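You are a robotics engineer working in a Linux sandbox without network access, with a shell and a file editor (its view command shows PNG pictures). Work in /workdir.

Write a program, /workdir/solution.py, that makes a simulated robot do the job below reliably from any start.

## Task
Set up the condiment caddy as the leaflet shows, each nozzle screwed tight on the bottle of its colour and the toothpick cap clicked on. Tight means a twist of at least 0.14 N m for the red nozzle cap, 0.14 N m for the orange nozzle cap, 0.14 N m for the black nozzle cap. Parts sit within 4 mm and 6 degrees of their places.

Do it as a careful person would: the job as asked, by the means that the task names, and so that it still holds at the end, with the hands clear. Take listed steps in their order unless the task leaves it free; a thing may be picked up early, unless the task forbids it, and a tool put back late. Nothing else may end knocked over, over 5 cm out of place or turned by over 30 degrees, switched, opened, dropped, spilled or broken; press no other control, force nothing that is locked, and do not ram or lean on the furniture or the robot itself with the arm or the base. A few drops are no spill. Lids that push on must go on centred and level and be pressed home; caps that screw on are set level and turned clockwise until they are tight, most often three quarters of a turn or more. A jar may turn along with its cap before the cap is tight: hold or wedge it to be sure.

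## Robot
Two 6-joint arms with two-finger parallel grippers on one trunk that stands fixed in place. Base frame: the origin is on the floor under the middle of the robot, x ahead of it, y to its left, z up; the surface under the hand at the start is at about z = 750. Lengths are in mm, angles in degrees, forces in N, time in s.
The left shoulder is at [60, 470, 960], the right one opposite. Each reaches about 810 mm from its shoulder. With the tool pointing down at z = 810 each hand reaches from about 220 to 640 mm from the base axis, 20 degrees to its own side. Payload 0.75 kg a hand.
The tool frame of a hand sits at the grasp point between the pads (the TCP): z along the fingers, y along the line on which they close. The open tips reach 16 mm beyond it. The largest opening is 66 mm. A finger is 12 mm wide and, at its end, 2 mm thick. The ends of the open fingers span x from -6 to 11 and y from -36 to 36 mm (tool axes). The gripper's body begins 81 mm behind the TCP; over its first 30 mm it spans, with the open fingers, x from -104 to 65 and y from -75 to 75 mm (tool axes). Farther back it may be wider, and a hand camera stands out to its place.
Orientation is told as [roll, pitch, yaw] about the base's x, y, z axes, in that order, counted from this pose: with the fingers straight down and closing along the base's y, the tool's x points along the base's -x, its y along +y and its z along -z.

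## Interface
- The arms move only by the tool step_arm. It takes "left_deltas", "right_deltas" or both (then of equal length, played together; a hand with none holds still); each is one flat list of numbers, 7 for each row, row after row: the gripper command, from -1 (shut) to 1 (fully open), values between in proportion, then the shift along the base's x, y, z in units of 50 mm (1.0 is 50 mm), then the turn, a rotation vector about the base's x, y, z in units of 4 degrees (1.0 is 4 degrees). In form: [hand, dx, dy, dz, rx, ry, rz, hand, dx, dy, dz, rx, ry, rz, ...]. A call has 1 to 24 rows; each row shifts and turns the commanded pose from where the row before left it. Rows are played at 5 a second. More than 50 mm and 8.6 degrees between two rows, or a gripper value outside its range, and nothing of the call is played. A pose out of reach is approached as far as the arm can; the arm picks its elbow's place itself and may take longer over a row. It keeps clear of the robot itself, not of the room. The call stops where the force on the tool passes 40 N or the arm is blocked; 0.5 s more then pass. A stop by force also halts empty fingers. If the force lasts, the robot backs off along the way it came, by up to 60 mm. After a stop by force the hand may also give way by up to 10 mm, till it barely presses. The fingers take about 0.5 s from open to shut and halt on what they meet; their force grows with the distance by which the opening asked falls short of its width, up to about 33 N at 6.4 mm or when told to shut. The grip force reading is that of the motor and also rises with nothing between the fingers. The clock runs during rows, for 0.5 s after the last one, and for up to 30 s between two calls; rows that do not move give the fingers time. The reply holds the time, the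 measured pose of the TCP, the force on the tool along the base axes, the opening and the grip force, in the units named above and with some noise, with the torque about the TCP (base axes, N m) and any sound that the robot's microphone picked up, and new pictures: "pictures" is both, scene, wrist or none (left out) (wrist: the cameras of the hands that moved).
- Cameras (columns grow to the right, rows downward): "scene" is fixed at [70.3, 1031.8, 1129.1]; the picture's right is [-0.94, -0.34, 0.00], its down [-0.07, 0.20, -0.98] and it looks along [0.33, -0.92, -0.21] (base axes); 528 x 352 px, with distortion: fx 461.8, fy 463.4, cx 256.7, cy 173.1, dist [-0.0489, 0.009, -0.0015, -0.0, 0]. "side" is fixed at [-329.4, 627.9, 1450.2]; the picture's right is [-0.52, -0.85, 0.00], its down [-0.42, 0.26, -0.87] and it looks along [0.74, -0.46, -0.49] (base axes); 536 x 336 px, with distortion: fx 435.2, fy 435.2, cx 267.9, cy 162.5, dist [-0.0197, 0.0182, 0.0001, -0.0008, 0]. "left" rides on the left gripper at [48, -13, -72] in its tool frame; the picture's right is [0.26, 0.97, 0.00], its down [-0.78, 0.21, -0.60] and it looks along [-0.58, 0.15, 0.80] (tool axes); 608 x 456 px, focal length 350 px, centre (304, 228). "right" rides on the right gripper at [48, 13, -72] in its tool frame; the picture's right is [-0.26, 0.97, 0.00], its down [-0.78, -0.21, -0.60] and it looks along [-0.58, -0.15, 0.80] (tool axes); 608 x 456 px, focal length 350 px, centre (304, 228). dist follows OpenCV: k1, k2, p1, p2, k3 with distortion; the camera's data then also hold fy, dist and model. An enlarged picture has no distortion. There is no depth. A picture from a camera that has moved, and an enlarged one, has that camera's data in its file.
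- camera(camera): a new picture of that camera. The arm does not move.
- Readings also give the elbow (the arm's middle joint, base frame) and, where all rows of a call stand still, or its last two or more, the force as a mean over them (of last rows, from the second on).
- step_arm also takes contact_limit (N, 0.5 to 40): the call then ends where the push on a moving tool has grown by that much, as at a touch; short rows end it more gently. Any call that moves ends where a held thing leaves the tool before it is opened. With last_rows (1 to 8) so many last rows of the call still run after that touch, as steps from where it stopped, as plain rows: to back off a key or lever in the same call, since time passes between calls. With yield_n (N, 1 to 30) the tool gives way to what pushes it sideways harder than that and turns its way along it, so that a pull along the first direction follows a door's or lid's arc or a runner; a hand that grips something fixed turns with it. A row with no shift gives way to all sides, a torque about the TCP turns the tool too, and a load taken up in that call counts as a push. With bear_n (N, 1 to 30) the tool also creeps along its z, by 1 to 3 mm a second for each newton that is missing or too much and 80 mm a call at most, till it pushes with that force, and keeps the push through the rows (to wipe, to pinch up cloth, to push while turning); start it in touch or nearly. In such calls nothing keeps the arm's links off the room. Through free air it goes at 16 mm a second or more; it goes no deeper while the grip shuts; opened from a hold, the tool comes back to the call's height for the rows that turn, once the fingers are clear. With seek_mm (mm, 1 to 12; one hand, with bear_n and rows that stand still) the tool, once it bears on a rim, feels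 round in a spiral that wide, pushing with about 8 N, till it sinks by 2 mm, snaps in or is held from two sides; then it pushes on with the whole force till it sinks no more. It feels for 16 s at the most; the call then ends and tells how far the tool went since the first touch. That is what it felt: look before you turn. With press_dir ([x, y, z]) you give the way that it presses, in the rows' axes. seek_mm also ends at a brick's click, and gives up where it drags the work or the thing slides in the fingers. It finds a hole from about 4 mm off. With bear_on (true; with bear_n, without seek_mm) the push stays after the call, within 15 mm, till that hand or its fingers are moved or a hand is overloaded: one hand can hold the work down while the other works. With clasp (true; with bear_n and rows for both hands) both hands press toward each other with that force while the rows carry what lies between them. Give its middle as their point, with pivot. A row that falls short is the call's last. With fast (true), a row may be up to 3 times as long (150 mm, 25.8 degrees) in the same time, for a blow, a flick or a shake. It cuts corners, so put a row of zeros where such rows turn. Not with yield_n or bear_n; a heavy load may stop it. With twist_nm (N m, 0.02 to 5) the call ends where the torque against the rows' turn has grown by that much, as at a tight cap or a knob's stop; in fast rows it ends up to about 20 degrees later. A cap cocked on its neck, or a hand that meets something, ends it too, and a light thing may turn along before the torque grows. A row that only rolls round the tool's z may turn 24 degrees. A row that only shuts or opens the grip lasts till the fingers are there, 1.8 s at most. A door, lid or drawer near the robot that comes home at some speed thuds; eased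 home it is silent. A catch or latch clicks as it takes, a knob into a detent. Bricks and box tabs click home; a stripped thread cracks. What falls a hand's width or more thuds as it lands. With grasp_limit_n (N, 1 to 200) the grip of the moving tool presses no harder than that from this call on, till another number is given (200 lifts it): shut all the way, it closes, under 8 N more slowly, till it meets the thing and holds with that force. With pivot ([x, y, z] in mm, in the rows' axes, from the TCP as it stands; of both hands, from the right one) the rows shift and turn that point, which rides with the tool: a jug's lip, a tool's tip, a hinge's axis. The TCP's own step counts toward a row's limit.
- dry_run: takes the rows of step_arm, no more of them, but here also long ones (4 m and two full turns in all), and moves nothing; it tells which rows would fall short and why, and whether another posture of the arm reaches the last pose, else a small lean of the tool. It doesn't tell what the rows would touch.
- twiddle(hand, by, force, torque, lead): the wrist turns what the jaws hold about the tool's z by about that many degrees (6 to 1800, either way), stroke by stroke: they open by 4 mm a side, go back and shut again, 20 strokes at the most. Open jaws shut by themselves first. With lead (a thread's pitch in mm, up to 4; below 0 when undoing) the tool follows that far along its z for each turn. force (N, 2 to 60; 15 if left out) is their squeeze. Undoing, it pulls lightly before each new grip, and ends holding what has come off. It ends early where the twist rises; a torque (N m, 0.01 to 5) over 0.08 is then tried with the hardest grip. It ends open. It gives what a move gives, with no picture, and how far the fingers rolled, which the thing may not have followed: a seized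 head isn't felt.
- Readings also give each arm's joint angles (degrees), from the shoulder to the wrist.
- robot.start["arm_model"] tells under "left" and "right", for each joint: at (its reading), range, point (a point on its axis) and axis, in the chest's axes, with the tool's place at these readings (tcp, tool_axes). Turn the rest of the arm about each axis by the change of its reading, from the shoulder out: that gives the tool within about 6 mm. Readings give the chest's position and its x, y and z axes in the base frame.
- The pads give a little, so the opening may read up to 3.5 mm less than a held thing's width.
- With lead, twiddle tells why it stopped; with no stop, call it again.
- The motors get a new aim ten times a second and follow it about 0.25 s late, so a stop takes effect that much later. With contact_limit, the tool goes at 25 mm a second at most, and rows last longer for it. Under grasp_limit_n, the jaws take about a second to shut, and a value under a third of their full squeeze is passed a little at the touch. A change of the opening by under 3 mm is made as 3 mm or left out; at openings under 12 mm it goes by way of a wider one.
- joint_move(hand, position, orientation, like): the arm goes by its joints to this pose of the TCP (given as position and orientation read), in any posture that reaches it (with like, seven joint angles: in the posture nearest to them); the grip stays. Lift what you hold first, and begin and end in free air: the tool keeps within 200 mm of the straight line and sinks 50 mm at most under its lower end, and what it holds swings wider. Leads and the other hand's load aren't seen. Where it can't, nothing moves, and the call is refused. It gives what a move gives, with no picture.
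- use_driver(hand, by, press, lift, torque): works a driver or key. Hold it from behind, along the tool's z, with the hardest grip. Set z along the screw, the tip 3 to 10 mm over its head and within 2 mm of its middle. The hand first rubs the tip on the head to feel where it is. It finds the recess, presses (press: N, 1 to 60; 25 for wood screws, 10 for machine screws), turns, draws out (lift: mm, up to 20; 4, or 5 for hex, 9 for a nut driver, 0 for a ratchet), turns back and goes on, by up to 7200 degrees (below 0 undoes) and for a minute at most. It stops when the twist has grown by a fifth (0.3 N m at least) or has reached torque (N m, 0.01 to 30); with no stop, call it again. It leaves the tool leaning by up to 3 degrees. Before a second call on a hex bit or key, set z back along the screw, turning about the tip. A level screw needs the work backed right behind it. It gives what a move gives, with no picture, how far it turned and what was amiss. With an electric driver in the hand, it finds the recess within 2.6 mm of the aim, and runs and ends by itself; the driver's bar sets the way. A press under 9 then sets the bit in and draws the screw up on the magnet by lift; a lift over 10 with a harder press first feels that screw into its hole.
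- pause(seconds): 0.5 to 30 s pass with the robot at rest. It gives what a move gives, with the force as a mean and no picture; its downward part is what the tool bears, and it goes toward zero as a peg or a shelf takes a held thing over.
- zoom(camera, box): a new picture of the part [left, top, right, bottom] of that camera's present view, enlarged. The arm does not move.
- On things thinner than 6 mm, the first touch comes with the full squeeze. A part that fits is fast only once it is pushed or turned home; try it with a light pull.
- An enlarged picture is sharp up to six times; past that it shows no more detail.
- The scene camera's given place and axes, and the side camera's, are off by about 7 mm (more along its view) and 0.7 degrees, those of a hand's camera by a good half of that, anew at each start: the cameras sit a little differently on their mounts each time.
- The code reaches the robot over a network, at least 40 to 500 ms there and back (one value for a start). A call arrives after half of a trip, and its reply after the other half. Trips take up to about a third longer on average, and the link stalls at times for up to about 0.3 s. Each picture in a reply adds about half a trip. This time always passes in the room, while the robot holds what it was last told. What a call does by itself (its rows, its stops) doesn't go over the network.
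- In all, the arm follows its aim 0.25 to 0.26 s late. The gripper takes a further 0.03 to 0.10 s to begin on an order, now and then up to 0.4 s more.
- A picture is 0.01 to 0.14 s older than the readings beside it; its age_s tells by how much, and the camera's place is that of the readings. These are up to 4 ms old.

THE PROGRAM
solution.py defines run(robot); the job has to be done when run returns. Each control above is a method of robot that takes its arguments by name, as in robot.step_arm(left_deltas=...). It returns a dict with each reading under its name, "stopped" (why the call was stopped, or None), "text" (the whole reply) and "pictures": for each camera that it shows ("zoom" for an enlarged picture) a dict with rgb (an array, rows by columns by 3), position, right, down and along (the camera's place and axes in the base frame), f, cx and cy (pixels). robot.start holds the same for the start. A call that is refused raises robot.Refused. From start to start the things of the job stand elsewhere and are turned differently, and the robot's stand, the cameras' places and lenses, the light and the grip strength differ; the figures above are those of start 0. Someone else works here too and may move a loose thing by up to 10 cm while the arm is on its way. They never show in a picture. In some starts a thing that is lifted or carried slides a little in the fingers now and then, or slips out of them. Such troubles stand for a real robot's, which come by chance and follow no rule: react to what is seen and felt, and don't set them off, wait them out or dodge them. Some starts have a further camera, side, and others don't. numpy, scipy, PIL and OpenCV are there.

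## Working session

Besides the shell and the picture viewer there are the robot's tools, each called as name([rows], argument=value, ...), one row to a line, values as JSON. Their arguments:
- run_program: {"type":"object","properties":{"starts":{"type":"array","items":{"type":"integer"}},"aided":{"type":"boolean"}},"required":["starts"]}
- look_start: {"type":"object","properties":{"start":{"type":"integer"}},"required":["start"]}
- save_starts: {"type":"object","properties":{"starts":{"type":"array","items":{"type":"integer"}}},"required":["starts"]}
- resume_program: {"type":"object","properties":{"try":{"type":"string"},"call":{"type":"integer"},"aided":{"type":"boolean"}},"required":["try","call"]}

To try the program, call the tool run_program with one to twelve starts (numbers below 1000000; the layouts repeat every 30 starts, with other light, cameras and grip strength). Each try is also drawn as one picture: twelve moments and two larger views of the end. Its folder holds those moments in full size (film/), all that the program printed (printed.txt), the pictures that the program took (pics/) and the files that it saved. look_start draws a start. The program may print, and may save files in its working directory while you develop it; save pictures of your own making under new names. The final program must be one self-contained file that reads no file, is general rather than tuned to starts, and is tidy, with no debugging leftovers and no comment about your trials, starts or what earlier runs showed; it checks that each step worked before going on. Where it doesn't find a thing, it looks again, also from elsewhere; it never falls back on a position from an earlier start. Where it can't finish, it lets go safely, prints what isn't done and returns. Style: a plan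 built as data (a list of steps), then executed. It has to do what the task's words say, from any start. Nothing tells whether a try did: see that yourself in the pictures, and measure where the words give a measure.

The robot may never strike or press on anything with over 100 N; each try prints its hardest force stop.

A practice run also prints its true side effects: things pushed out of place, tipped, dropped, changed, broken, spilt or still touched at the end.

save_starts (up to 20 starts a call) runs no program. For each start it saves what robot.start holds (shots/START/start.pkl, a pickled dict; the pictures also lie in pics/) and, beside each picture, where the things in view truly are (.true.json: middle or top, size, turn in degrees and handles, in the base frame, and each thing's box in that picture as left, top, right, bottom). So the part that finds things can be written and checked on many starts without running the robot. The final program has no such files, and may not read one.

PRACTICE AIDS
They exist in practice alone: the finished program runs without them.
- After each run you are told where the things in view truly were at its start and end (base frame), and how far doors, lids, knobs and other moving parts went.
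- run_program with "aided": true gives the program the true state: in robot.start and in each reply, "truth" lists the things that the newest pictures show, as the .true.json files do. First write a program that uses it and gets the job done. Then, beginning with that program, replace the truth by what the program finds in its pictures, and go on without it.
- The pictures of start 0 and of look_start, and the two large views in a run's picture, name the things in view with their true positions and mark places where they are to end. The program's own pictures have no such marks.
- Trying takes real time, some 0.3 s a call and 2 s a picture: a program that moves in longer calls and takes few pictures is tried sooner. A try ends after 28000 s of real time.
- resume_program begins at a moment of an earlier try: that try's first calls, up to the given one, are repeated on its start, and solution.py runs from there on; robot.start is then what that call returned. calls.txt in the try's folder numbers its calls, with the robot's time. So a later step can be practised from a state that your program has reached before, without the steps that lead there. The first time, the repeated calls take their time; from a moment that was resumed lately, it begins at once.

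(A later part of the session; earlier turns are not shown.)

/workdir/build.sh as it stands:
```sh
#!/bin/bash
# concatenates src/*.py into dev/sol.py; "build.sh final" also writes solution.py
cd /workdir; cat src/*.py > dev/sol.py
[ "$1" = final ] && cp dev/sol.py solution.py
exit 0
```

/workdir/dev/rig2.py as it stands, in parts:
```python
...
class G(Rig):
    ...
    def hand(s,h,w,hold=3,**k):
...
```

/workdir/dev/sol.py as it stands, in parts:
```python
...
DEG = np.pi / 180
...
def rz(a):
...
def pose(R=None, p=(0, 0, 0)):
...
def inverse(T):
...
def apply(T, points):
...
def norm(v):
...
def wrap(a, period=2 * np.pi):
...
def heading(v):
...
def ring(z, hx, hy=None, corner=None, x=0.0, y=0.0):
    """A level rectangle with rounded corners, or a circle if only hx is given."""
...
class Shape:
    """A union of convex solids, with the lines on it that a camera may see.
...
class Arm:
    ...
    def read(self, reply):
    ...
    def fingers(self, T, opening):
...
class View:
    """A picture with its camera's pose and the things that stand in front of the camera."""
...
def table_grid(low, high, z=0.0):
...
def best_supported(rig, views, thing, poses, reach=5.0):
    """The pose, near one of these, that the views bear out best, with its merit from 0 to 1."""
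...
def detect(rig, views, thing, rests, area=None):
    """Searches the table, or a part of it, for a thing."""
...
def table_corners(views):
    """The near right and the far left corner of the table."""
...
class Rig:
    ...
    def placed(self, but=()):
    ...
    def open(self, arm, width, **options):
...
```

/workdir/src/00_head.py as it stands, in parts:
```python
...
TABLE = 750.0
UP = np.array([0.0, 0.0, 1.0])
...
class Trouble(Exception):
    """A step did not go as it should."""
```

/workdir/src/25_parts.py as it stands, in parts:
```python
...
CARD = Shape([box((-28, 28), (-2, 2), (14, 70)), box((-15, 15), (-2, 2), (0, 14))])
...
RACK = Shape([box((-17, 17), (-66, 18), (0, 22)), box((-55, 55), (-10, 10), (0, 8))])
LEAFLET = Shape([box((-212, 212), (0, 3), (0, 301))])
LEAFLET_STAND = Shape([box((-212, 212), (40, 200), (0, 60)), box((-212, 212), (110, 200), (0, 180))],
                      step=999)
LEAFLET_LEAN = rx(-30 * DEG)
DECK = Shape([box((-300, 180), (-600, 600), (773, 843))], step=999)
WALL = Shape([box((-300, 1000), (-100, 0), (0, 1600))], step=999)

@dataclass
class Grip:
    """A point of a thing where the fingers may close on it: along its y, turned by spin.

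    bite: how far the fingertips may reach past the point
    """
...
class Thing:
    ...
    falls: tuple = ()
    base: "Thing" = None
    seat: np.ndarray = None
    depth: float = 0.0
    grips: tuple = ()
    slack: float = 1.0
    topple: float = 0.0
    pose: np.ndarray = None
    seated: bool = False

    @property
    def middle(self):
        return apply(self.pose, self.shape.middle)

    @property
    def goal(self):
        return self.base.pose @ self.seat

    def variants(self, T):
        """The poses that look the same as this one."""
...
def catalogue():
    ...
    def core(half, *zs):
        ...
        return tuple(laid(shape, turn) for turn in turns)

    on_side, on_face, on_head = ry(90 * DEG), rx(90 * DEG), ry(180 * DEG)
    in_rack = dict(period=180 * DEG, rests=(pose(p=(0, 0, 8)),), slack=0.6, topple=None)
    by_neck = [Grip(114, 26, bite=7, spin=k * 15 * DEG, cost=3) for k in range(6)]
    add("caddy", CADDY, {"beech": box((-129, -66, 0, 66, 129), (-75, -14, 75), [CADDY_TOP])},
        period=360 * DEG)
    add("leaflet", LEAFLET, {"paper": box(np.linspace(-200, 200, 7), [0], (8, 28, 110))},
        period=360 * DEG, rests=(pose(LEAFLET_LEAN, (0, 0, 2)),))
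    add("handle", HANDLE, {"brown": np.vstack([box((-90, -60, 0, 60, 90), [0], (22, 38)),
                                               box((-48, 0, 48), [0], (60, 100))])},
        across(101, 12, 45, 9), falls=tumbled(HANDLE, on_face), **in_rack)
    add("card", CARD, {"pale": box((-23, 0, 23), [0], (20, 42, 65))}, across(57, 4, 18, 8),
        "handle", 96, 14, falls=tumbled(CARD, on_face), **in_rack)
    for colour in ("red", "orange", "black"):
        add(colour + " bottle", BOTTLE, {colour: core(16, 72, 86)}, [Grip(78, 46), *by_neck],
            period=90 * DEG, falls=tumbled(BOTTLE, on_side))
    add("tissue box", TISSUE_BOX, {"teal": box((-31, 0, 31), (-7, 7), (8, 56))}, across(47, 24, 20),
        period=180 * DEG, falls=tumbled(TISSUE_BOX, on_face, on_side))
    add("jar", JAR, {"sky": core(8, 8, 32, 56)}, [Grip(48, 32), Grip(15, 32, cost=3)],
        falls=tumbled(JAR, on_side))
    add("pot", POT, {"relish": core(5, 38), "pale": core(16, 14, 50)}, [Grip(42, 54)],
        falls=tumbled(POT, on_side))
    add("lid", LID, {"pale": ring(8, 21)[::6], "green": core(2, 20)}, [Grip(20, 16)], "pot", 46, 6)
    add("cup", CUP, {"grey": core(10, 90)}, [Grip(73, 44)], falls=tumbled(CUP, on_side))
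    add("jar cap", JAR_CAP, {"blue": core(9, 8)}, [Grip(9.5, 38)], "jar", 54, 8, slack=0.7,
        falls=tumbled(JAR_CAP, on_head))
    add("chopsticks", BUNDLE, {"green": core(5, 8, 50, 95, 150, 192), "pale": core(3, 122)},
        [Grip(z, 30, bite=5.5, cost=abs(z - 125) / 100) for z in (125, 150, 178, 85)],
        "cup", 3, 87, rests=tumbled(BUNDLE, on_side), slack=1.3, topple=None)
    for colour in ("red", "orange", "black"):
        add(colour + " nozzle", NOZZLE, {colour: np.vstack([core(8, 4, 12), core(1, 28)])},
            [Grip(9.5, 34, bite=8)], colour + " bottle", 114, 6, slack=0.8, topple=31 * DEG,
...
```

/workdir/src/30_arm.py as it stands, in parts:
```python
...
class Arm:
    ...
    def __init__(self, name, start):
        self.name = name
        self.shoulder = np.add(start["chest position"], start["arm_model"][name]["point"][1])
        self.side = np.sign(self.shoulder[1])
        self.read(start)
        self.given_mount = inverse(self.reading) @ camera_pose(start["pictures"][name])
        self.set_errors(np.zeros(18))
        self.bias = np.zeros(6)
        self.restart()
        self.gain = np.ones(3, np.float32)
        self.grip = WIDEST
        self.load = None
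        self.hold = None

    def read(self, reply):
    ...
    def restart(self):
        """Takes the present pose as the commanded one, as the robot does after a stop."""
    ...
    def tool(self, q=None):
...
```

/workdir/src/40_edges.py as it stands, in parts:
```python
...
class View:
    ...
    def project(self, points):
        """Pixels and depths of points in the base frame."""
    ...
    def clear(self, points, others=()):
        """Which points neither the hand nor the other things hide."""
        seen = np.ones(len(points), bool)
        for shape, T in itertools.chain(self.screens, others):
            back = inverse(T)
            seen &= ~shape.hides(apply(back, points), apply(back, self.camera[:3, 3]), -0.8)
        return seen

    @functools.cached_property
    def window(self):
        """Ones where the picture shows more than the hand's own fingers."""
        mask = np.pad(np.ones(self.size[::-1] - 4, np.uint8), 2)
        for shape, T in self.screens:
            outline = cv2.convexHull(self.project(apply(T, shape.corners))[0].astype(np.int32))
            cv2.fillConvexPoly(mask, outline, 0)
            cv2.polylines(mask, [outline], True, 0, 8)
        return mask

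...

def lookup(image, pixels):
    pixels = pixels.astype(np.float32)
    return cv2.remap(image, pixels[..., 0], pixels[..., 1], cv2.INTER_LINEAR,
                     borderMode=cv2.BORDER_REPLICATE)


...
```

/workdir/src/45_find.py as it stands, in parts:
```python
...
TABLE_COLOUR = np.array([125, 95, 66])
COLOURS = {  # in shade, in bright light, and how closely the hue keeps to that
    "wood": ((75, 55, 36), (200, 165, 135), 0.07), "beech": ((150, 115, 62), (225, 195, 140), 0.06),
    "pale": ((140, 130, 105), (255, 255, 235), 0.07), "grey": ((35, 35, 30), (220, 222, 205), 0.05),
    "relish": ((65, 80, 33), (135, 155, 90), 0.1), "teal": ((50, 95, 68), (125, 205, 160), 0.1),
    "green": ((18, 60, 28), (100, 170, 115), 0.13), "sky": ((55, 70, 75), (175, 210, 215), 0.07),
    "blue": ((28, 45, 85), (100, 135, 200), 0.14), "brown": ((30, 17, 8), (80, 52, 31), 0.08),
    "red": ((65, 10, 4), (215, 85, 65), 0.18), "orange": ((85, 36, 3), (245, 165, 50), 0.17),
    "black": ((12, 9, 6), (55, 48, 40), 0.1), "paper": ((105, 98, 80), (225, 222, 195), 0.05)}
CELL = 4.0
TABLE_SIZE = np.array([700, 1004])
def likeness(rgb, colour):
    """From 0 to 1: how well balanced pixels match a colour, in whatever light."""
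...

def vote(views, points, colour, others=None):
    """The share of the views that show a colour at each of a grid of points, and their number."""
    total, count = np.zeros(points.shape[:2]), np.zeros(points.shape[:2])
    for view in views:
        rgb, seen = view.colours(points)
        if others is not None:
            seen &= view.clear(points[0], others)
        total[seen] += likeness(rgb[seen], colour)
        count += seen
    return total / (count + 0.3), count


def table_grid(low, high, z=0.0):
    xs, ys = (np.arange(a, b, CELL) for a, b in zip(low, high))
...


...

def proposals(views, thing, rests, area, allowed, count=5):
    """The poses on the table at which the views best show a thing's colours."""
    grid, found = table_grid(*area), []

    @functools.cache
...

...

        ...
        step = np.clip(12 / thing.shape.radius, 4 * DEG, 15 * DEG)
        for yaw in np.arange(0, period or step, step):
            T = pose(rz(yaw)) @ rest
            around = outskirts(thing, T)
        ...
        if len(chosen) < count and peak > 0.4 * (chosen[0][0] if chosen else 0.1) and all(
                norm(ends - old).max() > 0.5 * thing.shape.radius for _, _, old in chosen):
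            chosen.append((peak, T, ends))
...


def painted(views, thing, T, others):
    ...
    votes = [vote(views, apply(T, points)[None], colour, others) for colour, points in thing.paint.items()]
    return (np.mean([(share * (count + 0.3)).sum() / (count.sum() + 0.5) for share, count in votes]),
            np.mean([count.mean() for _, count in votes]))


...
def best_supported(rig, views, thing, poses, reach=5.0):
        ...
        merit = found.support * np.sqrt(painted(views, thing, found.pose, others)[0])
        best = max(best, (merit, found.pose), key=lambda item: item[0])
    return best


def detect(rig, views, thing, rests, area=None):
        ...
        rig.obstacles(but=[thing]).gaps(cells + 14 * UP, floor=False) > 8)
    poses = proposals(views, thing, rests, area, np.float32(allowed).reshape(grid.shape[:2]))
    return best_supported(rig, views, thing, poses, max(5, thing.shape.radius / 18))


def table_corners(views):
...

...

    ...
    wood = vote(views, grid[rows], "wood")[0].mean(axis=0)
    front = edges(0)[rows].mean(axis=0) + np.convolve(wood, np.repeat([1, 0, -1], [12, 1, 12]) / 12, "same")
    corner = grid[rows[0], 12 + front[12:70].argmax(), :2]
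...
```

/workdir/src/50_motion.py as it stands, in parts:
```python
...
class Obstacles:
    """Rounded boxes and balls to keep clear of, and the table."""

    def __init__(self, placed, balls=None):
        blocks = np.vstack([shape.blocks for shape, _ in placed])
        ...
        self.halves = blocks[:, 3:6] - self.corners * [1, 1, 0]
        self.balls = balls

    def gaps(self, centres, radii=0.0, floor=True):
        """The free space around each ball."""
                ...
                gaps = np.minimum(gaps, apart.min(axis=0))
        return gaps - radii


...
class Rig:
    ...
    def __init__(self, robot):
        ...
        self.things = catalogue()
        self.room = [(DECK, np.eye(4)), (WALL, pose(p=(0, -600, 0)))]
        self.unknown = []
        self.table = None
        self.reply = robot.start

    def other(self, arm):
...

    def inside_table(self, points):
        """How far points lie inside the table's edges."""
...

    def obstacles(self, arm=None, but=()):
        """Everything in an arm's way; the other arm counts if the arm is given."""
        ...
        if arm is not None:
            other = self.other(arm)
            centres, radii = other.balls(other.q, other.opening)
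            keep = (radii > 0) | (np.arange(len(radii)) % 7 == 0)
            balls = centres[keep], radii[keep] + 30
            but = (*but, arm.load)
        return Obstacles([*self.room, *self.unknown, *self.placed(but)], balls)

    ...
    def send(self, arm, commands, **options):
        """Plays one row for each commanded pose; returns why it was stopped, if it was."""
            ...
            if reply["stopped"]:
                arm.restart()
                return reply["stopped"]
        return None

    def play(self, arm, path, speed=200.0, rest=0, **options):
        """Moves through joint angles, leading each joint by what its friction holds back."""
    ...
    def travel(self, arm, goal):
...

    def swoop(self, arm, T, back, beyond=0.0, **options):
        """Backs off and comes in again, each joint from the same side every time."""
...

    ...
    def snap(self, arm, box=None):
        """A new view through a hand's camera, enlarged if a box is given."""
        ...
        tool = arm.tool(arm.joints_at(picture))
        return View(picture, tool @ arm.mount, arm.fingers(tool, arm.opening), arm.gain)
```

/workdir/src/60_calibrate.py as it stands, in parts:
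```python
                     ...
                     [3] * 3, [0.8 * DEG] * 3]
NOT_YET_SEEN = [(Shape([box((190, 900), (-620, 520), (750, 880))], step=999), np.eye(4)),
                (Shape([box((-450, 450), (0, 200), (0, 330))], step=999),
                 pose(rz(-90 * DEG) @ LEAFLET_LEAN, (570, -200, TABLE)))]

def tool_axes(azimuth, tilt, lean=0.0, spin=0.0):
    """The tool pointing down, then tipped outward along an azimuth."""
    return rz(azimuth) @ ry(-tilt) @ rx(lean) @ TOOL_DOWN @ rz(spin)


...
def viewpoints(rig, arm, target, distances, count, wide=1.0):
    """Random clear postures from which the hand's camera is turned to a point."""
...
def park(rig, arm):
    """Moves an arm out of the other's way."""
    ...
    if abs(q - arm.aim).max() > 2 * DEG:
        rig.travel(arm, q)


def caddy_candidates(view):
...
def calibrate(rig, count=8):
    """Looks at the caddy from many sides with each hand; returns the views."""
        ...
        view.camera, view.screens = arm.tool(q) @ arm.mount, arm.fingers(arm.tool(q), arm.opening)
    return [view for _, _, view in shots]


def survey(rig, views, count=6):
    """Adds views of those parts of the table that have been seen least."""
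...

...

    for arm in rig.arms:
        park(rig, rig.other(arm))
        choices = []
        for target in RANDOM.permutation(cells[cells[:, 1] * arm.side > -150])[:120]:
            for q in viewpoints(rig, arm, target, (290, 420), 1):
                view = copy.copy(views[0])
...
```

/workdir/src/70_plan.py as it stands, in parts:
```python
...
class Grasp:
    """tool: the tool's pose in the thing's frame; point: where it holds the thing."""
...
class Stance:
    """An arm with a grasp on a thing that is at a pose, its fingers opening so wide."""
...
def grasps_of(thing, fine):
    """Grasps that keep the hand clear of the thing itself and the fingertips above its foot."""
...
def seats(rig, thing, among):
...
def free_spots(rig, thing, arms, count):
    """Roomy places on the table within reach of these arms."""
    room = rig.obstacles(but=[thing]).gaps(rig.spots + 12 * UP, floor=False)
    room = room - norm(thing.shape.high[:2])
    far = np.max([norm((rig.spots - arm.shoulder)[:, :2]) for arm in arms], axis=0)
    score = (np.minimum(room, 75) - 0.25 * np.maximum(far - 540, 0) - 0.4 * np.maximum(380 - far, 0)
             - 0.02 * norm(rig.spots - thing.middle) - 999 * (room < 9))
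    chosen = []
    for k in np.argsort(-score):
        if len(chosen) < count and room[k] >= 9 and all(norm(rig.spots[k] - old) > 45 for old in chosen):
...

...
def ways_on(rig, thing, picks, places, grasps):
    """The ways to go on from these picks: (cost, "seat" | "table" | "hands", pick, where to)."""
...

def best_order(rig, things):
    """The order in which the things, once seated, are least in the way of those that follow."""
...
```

```bash
cd /workdir && python3 - <<'E'
p='src/45_find.py';s=open(p).read()
i=s.index('COLOURS = {');j=s.index('CELL =')
s=s[:i]+'''COLOURS = {  # in shade, in bright light, and how closely the hue keeps to that
    "wood": ((88, 59, 33), (200, 160, 155), 0.08), "beech": ((160, 117, 62), (220, 184, 134), 0.06),
    "pale": ((135, 130, 100), (255, 255, 245), 0.07), "grey": ((34, 31, 27), (218, 222, 223), 0.06),
    "relish": ((70, 84, 28), (125, 140, 90), 0.09), "teal": ((37, 67, 52), (116, 196, 160), 0.13),
    "green": ((17, 40, 19), (97, 167, 108), 0.16), "sky": ((53, 62, 66), (173, 217, 242), 0.09),
    "blue": ((24, 31, 53), (89, 139, 236), 0.18), "brown": ((32, 20, 14), (130, 62, 24), 0.065),
    "red": ((54, 8, 1), (243, 91, 75), 0.17), "orange": ((73, 28, 1), (255, 160, 66), 0.18),
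    "black": ((17, 9, 4), (50, 46, 44), 0.1), "paper": ((110, 98, 76), (200, 204, 215), 0.05)}
'''+s[j:]
i=s.index('def vote(');j=s.index('def table_grid')
s=s[:i]+'''def vote(views, points, colour, others=None):
    """The share of the views that show a colour at each of a grid of points, and their number."""
    total, count = np.zeros(points.shape[:2]), np.zeros(points.shape[:2])
    for view in views:
        rgb, seen = view.colours(points, view.lines if colour == "line" else None)
        if others is not None:
            seen &= view.clear(points[0], others)
        total[seen] += rgb[seen] if colour == "line" else likeness(rgb[seen], colour)
        count += seen
    return total / (count + 0.6), count


'''+s[j:]
s=s.replace("(share * (count + 0.3))","(share * (count + 0.6))")
s=s.replace("def proposals(views, thing, rests, area, allowed, count=5):","def proposals(views, thing, rests, area, allowed, count=12):")
s=s.replace("""        for yaw in np.arange(0, period or step, step):
""","""        yaws = np.arange(-35 * DEG, 35 * DEG, step) if thing.shape is LEAFLET else np.arange(0, period or step, step)
        for yaw in yaws:
""")
s=s.replace("> 0.5 * thing.shape.radius for","> 0.35 * thing.shape.radius for")
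s=s.replace("""        best = max(best, (merit, found.pose), key=lambda item: item[0])
""","""        best = max(best, (merit, found.pose), key=lambda item: item[0])
        if merit > 0.5:
            break
""")
s=s.replace("""    poses = proposals(views, thing, rests, area, np.float32(allowed).reshape(grid.shape[:2]))
""","""    unexplained = [view.without(rig.placed([thing])) for view in views]
    poses = proposals(unexplained, thing, rests, area, np.float32(allowed).reshape(grid.shape[:2]))
""")
s=s.replace("np.repeat([1, 0, -1], [12, 1, 12]) / 12","np.repeat([1, 0, -1], [12, 1, 12]) / 20")
open(p,'w').write(s)
p='src/40_edges.py';s=open(p).read()
i=s.index('    @functools.cached_property\n    def window');j=s.index('def lookup')
s=s[:i]+'''    def blanked(self, mask, placed):
        for shape, T in placed:
            for solid in shape.solids:
                pixels, depth = self.project(apply(T, solid))
                if depth.max() > 20:
                    outline = cv2.convexHull(np.clip(pixels, -9000, 9000).astype(np.int32))
                    cv2.fillConvexPoly(mask, outline, 0)
                    cv2.polylines(mask, [outline], True, 0, 6)
        return mask

    @functools.cached_property
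    def window(self):
        """Ones where the picture shows more than the hand's own fingers."""
        return self.blanked(np.pad(np.ones(self.size[::-1] - 4, np.uint8), 2), self.screens)

    def without(self, placed):
        """The same view with known things left out of its window."""
        view = copy.copy(self)
        view.window = self.blanked(self.window.copy(), placed)
        return view

    @functools.cached_property
    def lines(self):
        """From 0 to 1: how clearly a thin bright line runs by each pixel."""
        light = np.log(self.image[..., 2] + 20)
        ridge = cv2.dilate(cv2.morphologyEx(light, cv2.MORPH_TOPHAT, np.ones((7, 7))), np.ones((3, 3)))
        return ridge ** 2 / (ridge ** 2 + 0.06)

    def colours(self, points, image=None):
        """The colours at a grid of points, and which of these are in view."""
        pixels, depth = self.project(points)
        seen = (lookup(self.window, pixels) > 0) & (depth > 20)
        return lookup(self.image, pixels) * self.gain if image is None else lookup(image, pixels), seen


'''+s[j:]
open(p,'w').write(s)
p='src/25_parts.py';s=open(p).read()
s=s.replace('''{"grey": core(10, 90)}''','''{"grey": core(10, 90), "line": ring(90, 20.7)[::4]}''')
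s=s.replace("rests=(pose(LEAFLET_LEAN, (0, 0, 2)),))","rests=(pose(rz(-90 * DEG) @ LEAFLET_LEAN, (0, 0, 2)),))")
open(p,'w').write(s)
E
./build.sh; cd dev; export OMP_NUM_THREADS=1; (python3 dt.py 0 2 4 6 > a.txt & python3 dt.py 1 3 5 7 > b.txt; wait); cat a.txt b.txt
```

```text
start0[ 244. -644.] leaflet 0.41 [ 637. -323.] -83 hanH 0.44 carC 0.25 redB 0.55 oraB 0.53 blaB 0.45 tisB 0.70 jarJ 0.67 potP 0.61 lidL 0.77 cupC 0.63 jarC 0.75 choC 0.54 redN 0.61 oraN 0.61 blaN 0.52 23s
start7[ 336. -640.] leaflet 0.18 [ 869. -133.] -97 hanH 0.30(3,1) carC 0.12(3,1) redB 0.50(3,3) oraB 0.44(3,2) blaB 0.42 tisB 0.65(3,0) jarJ 0.52 potP 0.38 lidL 0.53 cupC 0.38 jarC 0.70 choC 0.51 redN 0.41(4,2) oraN 0.45 blaN 0.46(3,1) 33s
start28[ 168. -644.] leaflet 0.33 [ 624. -300.] -103 hanH 0.37 carC 0.35(3,0) redB 0.54 oraB 0.50(3,1) blaB 0.56(3,0) tisB 0.73 jarJ 0.68 potP 0.42 lidL 0.68 cupC 0.43 jarC 0.78 choC 0.48(3,1) redN 0.61 oraN 0.55(3,0) blaN 0.51(3,1) 22s
start3[ 240. -588.] leaflet 0.38 [ 687. -285.] -92 hanH 0.34 carC 0.23 redB 0.52 oraB 0.49 blaB 0.42 tisB 0.60(3,0) jarJ 0.65 potP 0.47 lidL 0.71 cupC 0.64 jarC 0.65(3,0) choC 0.46 redN 0.50 oraN 0.57 blaN 0.44 34s
start5[ 192. -544.] leaflet 0.27 [ 625. -316.] -91 hanH 0.48 carC 0.33 redB 0.55 oraB 0.52 blaB 0.49 tisB 0.80 jarJ 0.71 potP 0.55 lidL 0.70 cupC 0.60 jarC 0.80 choC 0.62 redN 0.66 oraN 0.69 blaN 0.61 22s
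start16[ 244. -488.] leaflet 0.13 [716. -95.] -83 hanH 0.26 carC 0.28 redB 0.53 oraB 0.47 blaB 0.37 tisB 0.67 jarJ 0.52 potP 0.49 lidL 0.53 cupC 0.60 jarC 0.87 choC 0.50 redN 0.56 oraN 0.49 blaN 0.41 31s
start12[ 240. -548.] leaflet 0.43 [ 736. -181.] -98 hanH 0.32 carC 0.41 redB 0.48 oraB 0.47 blaB 0.58 tisB 0.77 jarJ 0.69 potP 0.50 lidL 0.71 cupC 0.52 jarC 0.84 choC 0.46 redN 0.50(1,30) oraN 0.52 blaN 0.55 28s
start13[ 292. -600.] leaflet 0.46 [ 796. -232.] -103 hanH 0.32 carC 0.45 redB 0.49 oraB 0.52 blaB 0.45 tisB 0.72 jarJ 0.57 potP 0.44 lidL 0.70 cupC 0.44 jarC 0.77 choC 0.43(3,0) redN 0.61 oraN 0.58 blaN 0.46 32s
```

```bash
cd /workdir
python3 - <<'E'
p='src/50_motion.py';s=open(p).read()
s=s.replace('''        self.room = [(DECK, np.eye(4)), (WALL, pose(p=(0, -600, 0)))]
        self.unknown = []
        self.table = None
''','''        self.room = {DECK: np.eye(4), WALL: pose(p=(0, -600, 0))}
        self.unknown = NOT_YET_SEEN
        self.table = None
        self.leeway = 0.0
''')
s=s.replace('''    def inside_table(self''','''    def holder(self, thing):
        return next((arm for arm in self.arms if arm.load is thing), None)

    def riders(self, thing):
        """A thing and all that is seated on it."""
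        return [thing] + [rider for other in self.things.values()
                          if other.base is thing and other.seated for rider in self.riders(other)]

    def move(self, thing, T):
        """Notes a new pose of a thing, and so of all that is seated on it."""
        for rider in self.riders(thing)[1:]:
            rider.pose = T @ inverse(thing.pose) @ rider.pose
        thing.pose = T

    def inside_table(self''')
s=s.replace("Obstacles([*self.room, *self.unknown, *self.placed(but)], balls)","Obstacles([*self.room.items(), *self.unknown, *self.placed(but)], balls, self.leeway)")
s=s.replace("def __init__(self, placed, balls=None):","def __init__(self, placed, balls=None, leeway=0.0):")
s=s.replace("        self.balls = balls\n","        self.balls, self.leeway = balls, leeway\n")
s=s.replace("        return gaps - radii\n","        return gaps - radii + self.leeway\n")
s=s.replace('''                arm.restart()
                return reply["stopped"]''','''                arm.restart()
                if arm.load is not None and arm.opening < 0.4 * arm.grasp.width:
                    raise Lost(arm.load)
                return reply["stopped"]''')
s=s.replace('''    def swoop(self''','''    def relax(self, arm):
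        """Takes back whatever push the arm exerts."""
        arm.aim, arm.sense = arm.q, np.zeros(6)
        self.play(arm, [arm.q], 60)

    def swoop(self''')
s=s.replace('''        return View(picture, tool @ arm.mount, arm.fingers(tool, arm.opening), arm.gain)''','''        other = self.other(arm)
        screens = arm.fingers(tool, arm.opening)
        if norm(other.tool()[:3, 3] - tool[:3, 3]) < 250:
            screens += other.fingers(other.tool(), other.opening)
        return View(picture, tool @ arm.mount, screens, arm.gain)''')
open(p,'w').write(s)

p='src/00_head.py';s=open(p).read()
s=s.replace('''    """A step did not go as it should."""
''','''    """A step did not go as it should."""


class Lost(Trouble):
    """A thing is not where it was taken to be."""

    def __init__(self, thing):
        super().__init__(f"the {thing.name} is not where it should be")
        self.thing = thing
''')
open(p,'w').write(s)

p='src/30_arm.py';s=open(p).read()
s=s.replace('''        self.load = None
        self.hold = None
''','''        self.load = self.hold = self.grasp = None
''')
open(p,'w').write(s)

p='src/60_calibrate.py';s=open(p).read()
i=s.index('NOT_YET_SEEN =');j=s.index('\n\ndef tool_axes')
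nys=s[i:j];s=s[:i]+s[j:]
s=s.replace('''    return [view for _, _, view in shots]
''','''    for arm in rig.arms:
        around = [view.colours(apply(caddy.pose, ring(0, 170))[None]) for by, _, view in shots if by is arm]
        arm.gain *= TABLE_COLOUR / np.median(np.vstack([rgb[seen] for rgb, seen in around]), axis=0)
    return [view for _, _, view in shots]
''')
i=s.index('def survey(');sv=s[i:];s=s[:i]
open(p,'w').write(s)
p='src/25_parts.py';s=open(p).read()
s=s.replace("\n\n@dataclass\nclass Grip","\n"+nys.rstrip()+"\n\n\n@dataclass\nclass Grip",1).replace("step=999)\n\nNOT_YET","step=999)\nNOT_YET")
s=s.replace("    seated: bool = False\n","    seated: bool = False\n    last_seen: np.ndarray = None\n")
open(p,'w').write(s)

p='src/70_plan.py';s=open(p).read()
s=s.replace('''    room = rig.obstacles(but=[thing]).gaps(rig.spots + 12 * UP, floor=False)
    room = room - norm(thing.shape.high[:2])
    far = np.max([norm((rig.spots - arm.shoulder)[:, :2]) for arm in arms], axis=0)
''','''    spots = table_grid(rig.table[0] + 40, rig.table[1] - 40)[::2, ::2].reshape(-1, 3)
    room = rig.obstacles(but=[thing]).gaps(spots + 12 * UP, floor=False) - norm(thing.shape.high[:2])
    far = np.max([norm((spots - arm.shoulder)[:, :2]) for arm in arms], axis=0)
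''')
s=s.replace("rig.spots","spots").replace("for k in np.argsort(-score):","for k in np.argsort(-score)[:2000]:")
s=s.replace('''def best_order(rig''','''def plan_onward(rig, thing, arm):
    """The best next move for a thing as it really sits in a hand."""
    key = arm, Grasp(inverse(arm.hold), arm.grasp.point, arm.grasp.width)
    picks = {key: Stance(*key, thing.pose, arm.opening, 0.0)}
    rig.leeway = 1.5
    ways = [(place.cost, "seat", place) for place in seats(rig, thing, [key]).values()]
    for fine in (False, True):
        if min([way[0] for way in ways], default=np.inf) > 6 + 5 * fine:
            rig.leeway, grasps = 0.5, grasps_of(thing, fine)
            places = seats(rig, thing, itertools.product(rig.arms, grasps))
            ways += [(cost + 2, kind, to) for cost, kind, _, to in ways_on(rig, thing, picks, places, grasps)]
    rig.leeway = 0.0
    if not ways:
        raise Trouble(f"the {thing.name} cannot be carried on as it is held")
    return min(ways, key=lambda way: way[0])[1:]


def best_order(rig''')
open(p,'w').write(s)

open('src/65_search.py','w').write('''# ---------------------------------------------------------------- looking for things

SURE = 0.22


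def view_from(rig, arm, q):
    rig.travel(arm, q)
    rig.send(arm, [arm.command] * 2)
    return rig.snap(arm)


'''+sv.rstrip().replace('''            rig.travel(arm, q)
            rig.send(arm, [arm.command] * 2)
            views.append(rig.snap(arm))''','''            views.append(view_from(rig, arm, q))''').replace('''    for arm in rig.arms:
        park(rig, rig.other(arm))
''','''    for arm in [arm for arm in rig.arms if arm.load is None]:
        park(rig, rig.other(arm))
''')+'''


def views_around(rig, target, count, distances=(230, 360)):
    """Views of a place from different sides, taken by a free hand."""
    for arm in sorted(rig.arms, key=lambda arm: norm(arm.shoulder - target)):
        if arm.load is None:
            park(rig, rig.other(arm))
            choices, chosen = viewpoints(rig, arm, target, distances, 25), []
            for _ in range(min(count, len(choices))):
                chosen.append(max(choices, key=lambda q: min(
                    [norm(arm.tool(q)[:3, 3] - arm.tool(old)[:3, 3]) for old in chosen], default=-abs(q[4] - 1.5))))
            if chosen:
                return [view_from(rig, arm, q) for q in chosen]
    return []


def recognise(rig, views, thing, rests, area=None):
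    """Notes where the views show a thing; tells whether they do."""
    handle = rig.things["handle"]
    found = [detect(rig, views, thing, rests, area)]
    if thing.shape is CARD and handle.pose is not None and not handle.seated:
        merit, T = best_supported(rig, views, thing, [P @ IN_RACK for P in handle.variants(handle.pose)], 3)
        found = [(merit + SURE / 2, T)]
    elif thing.shape is CARD and RACK in rig.room:
        found.append(best_supported(rig, views, thing, [rig.room[RACK] @ thing.rests[0] @ IN_RACK]))
    merit, T = max(found, key=lambda item: item[0])
    if merit < SURE * (0.5 if thing.shape is LEAFLET else 1):
        return False
    rig.move(thing, T)
    if thing.shape is CARD and T[2, 2] > 0.9:
        beside = heading(handle.pose[:3, 3] - T[:3, 3]) - 90 * DEG if not handle.seated else None
        if beside is not None:
            rig.room[RACK] = pose(rz(beside), handle.pose[:3, 3]) @ inverse(thing.rests[0])
    if thing.shape is LEAFLET:
        rig.room[LEAFLET_STAND] = T @ inverse(pose(LEAFLET_LEAN))
    return True


def look_round(rig):
    """Calibrates the arms and finds all things."""
    views = calibrate(rig)
    for _ in range(3):
        survey(rig, views)
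        rig.table = table_corners(views)
        missing = [thing for thing in rig.things.values()
                   if thing.pose is None and not recognise(rig, views, thing, thing.rests)]
        if not any(thing.grips for thing in missing):
            break
    rig.room[WALL] = pose(p=(0, min(-600, rig.table[0][1]), 0))
    rig.unknown = []


def locate(rig, thing):
    """Looks for a thing again: around where it was last seen, then on the whole table."""
    rests, views, near = (*thing.rests, *thing.falls), [], thing.last_seen
    try:
        for reach in (130, 200) if near is not None else ():
            rig.unknown = [(Shape([box((-130, 130), (-130, 130), (0, min(thing.shape.high[2], 125)))], step=999),
                            pose(p=(*near[:2], TABLE)))]
            views += views_around(rig, np.r_[near[:2], TABLE], 3, (150 + reach, 250 + reach))
            if recognise(rig, views, thing, rests, (near[:2] - reach, near[:2] + reach)):
                return
        survey(rig, views)
        if not recognise(rig, views, thing, rests):
            raise Trouble(f"the {thing.name} is not to be found")
    finally:
        rig.unknown = []


''')
p='src/25_parts.py';s=open(p).read()
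s=s.replace("LEAFLET = Shape","IN_RACK = pose(p=(0, -50, 0))  # the card's pose beside the handle\nLEAFLET = Shape",1)
open(p,'w').write(s)
E
cat src/65_search.py | sed -n 1,45p
```

```text
# ---------------------------------------------------------------- looking for things

SURE = 0.22


def view_from(rig, arm, q):
    rig.travel(arm, q)
    rig.send(arm, [arm.command] * 2)
    return rig.snap(arm)


def survey(rig, views, count=6):
    """Adds views of those parts of the table that have been seen least."""
    cells = box(np.arange(220, 790, 40), np.arange(-560, 430, 40), [TABLE + 20])

    def shows(view):
        pixels, depth = view.project(cells)
        seen = view.inside(pixels, 20) & (depth > 0) & view.clear(cells)
        return seen * np.minimum(1, 430 / norm(cells - view.camera[:3, 3])) ** 3

    for arm in [arm for arm in rig.arms if arm.load is None]:
        park(rig, rig.other(arm))
        choices = []
        for target in RANDOM.permutation(cells[cells[:, 1] * arm.side > -150])[:120]:
            for q in viewpoints(rig, arm, target, (290, 420), 1):
                view = copy.copy(views[0])
                view.camera, view.screens = arm.tool(q) @ arm.mount, arm.fingers(arm.tool(q), arm.opening)
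                choices.append((q, shows(view)))
        known = sum(map(shows, views))
        chosen = []
        for _ in range(count):
            q, seen = max(choices, key=lambda choice: choice[1] @ (1 + known) ** -2.0)
            choices = [choice for choice in choices if abs(choice[0] - q).max() > 12 * DEG]
            chosen.append(q)
            known = known + seen
        for q in sorted(chosen, key=lambda q: q[0] * arm.side):
            views.append(view_from(rig, arm, q))


def views_around(rig, target, count, distances=(230, 360)):
    """Views of a place from different sides, taken by a free hand."""
    for arm in sorted(rig.arms, key=lambda arm: norm(arm.shoulder - target)):
        if arm.load is None:
            park(rig, rig.other(arm))
            choices, chosen = viewpoints(rig, arm, target, distances, 25), []
```

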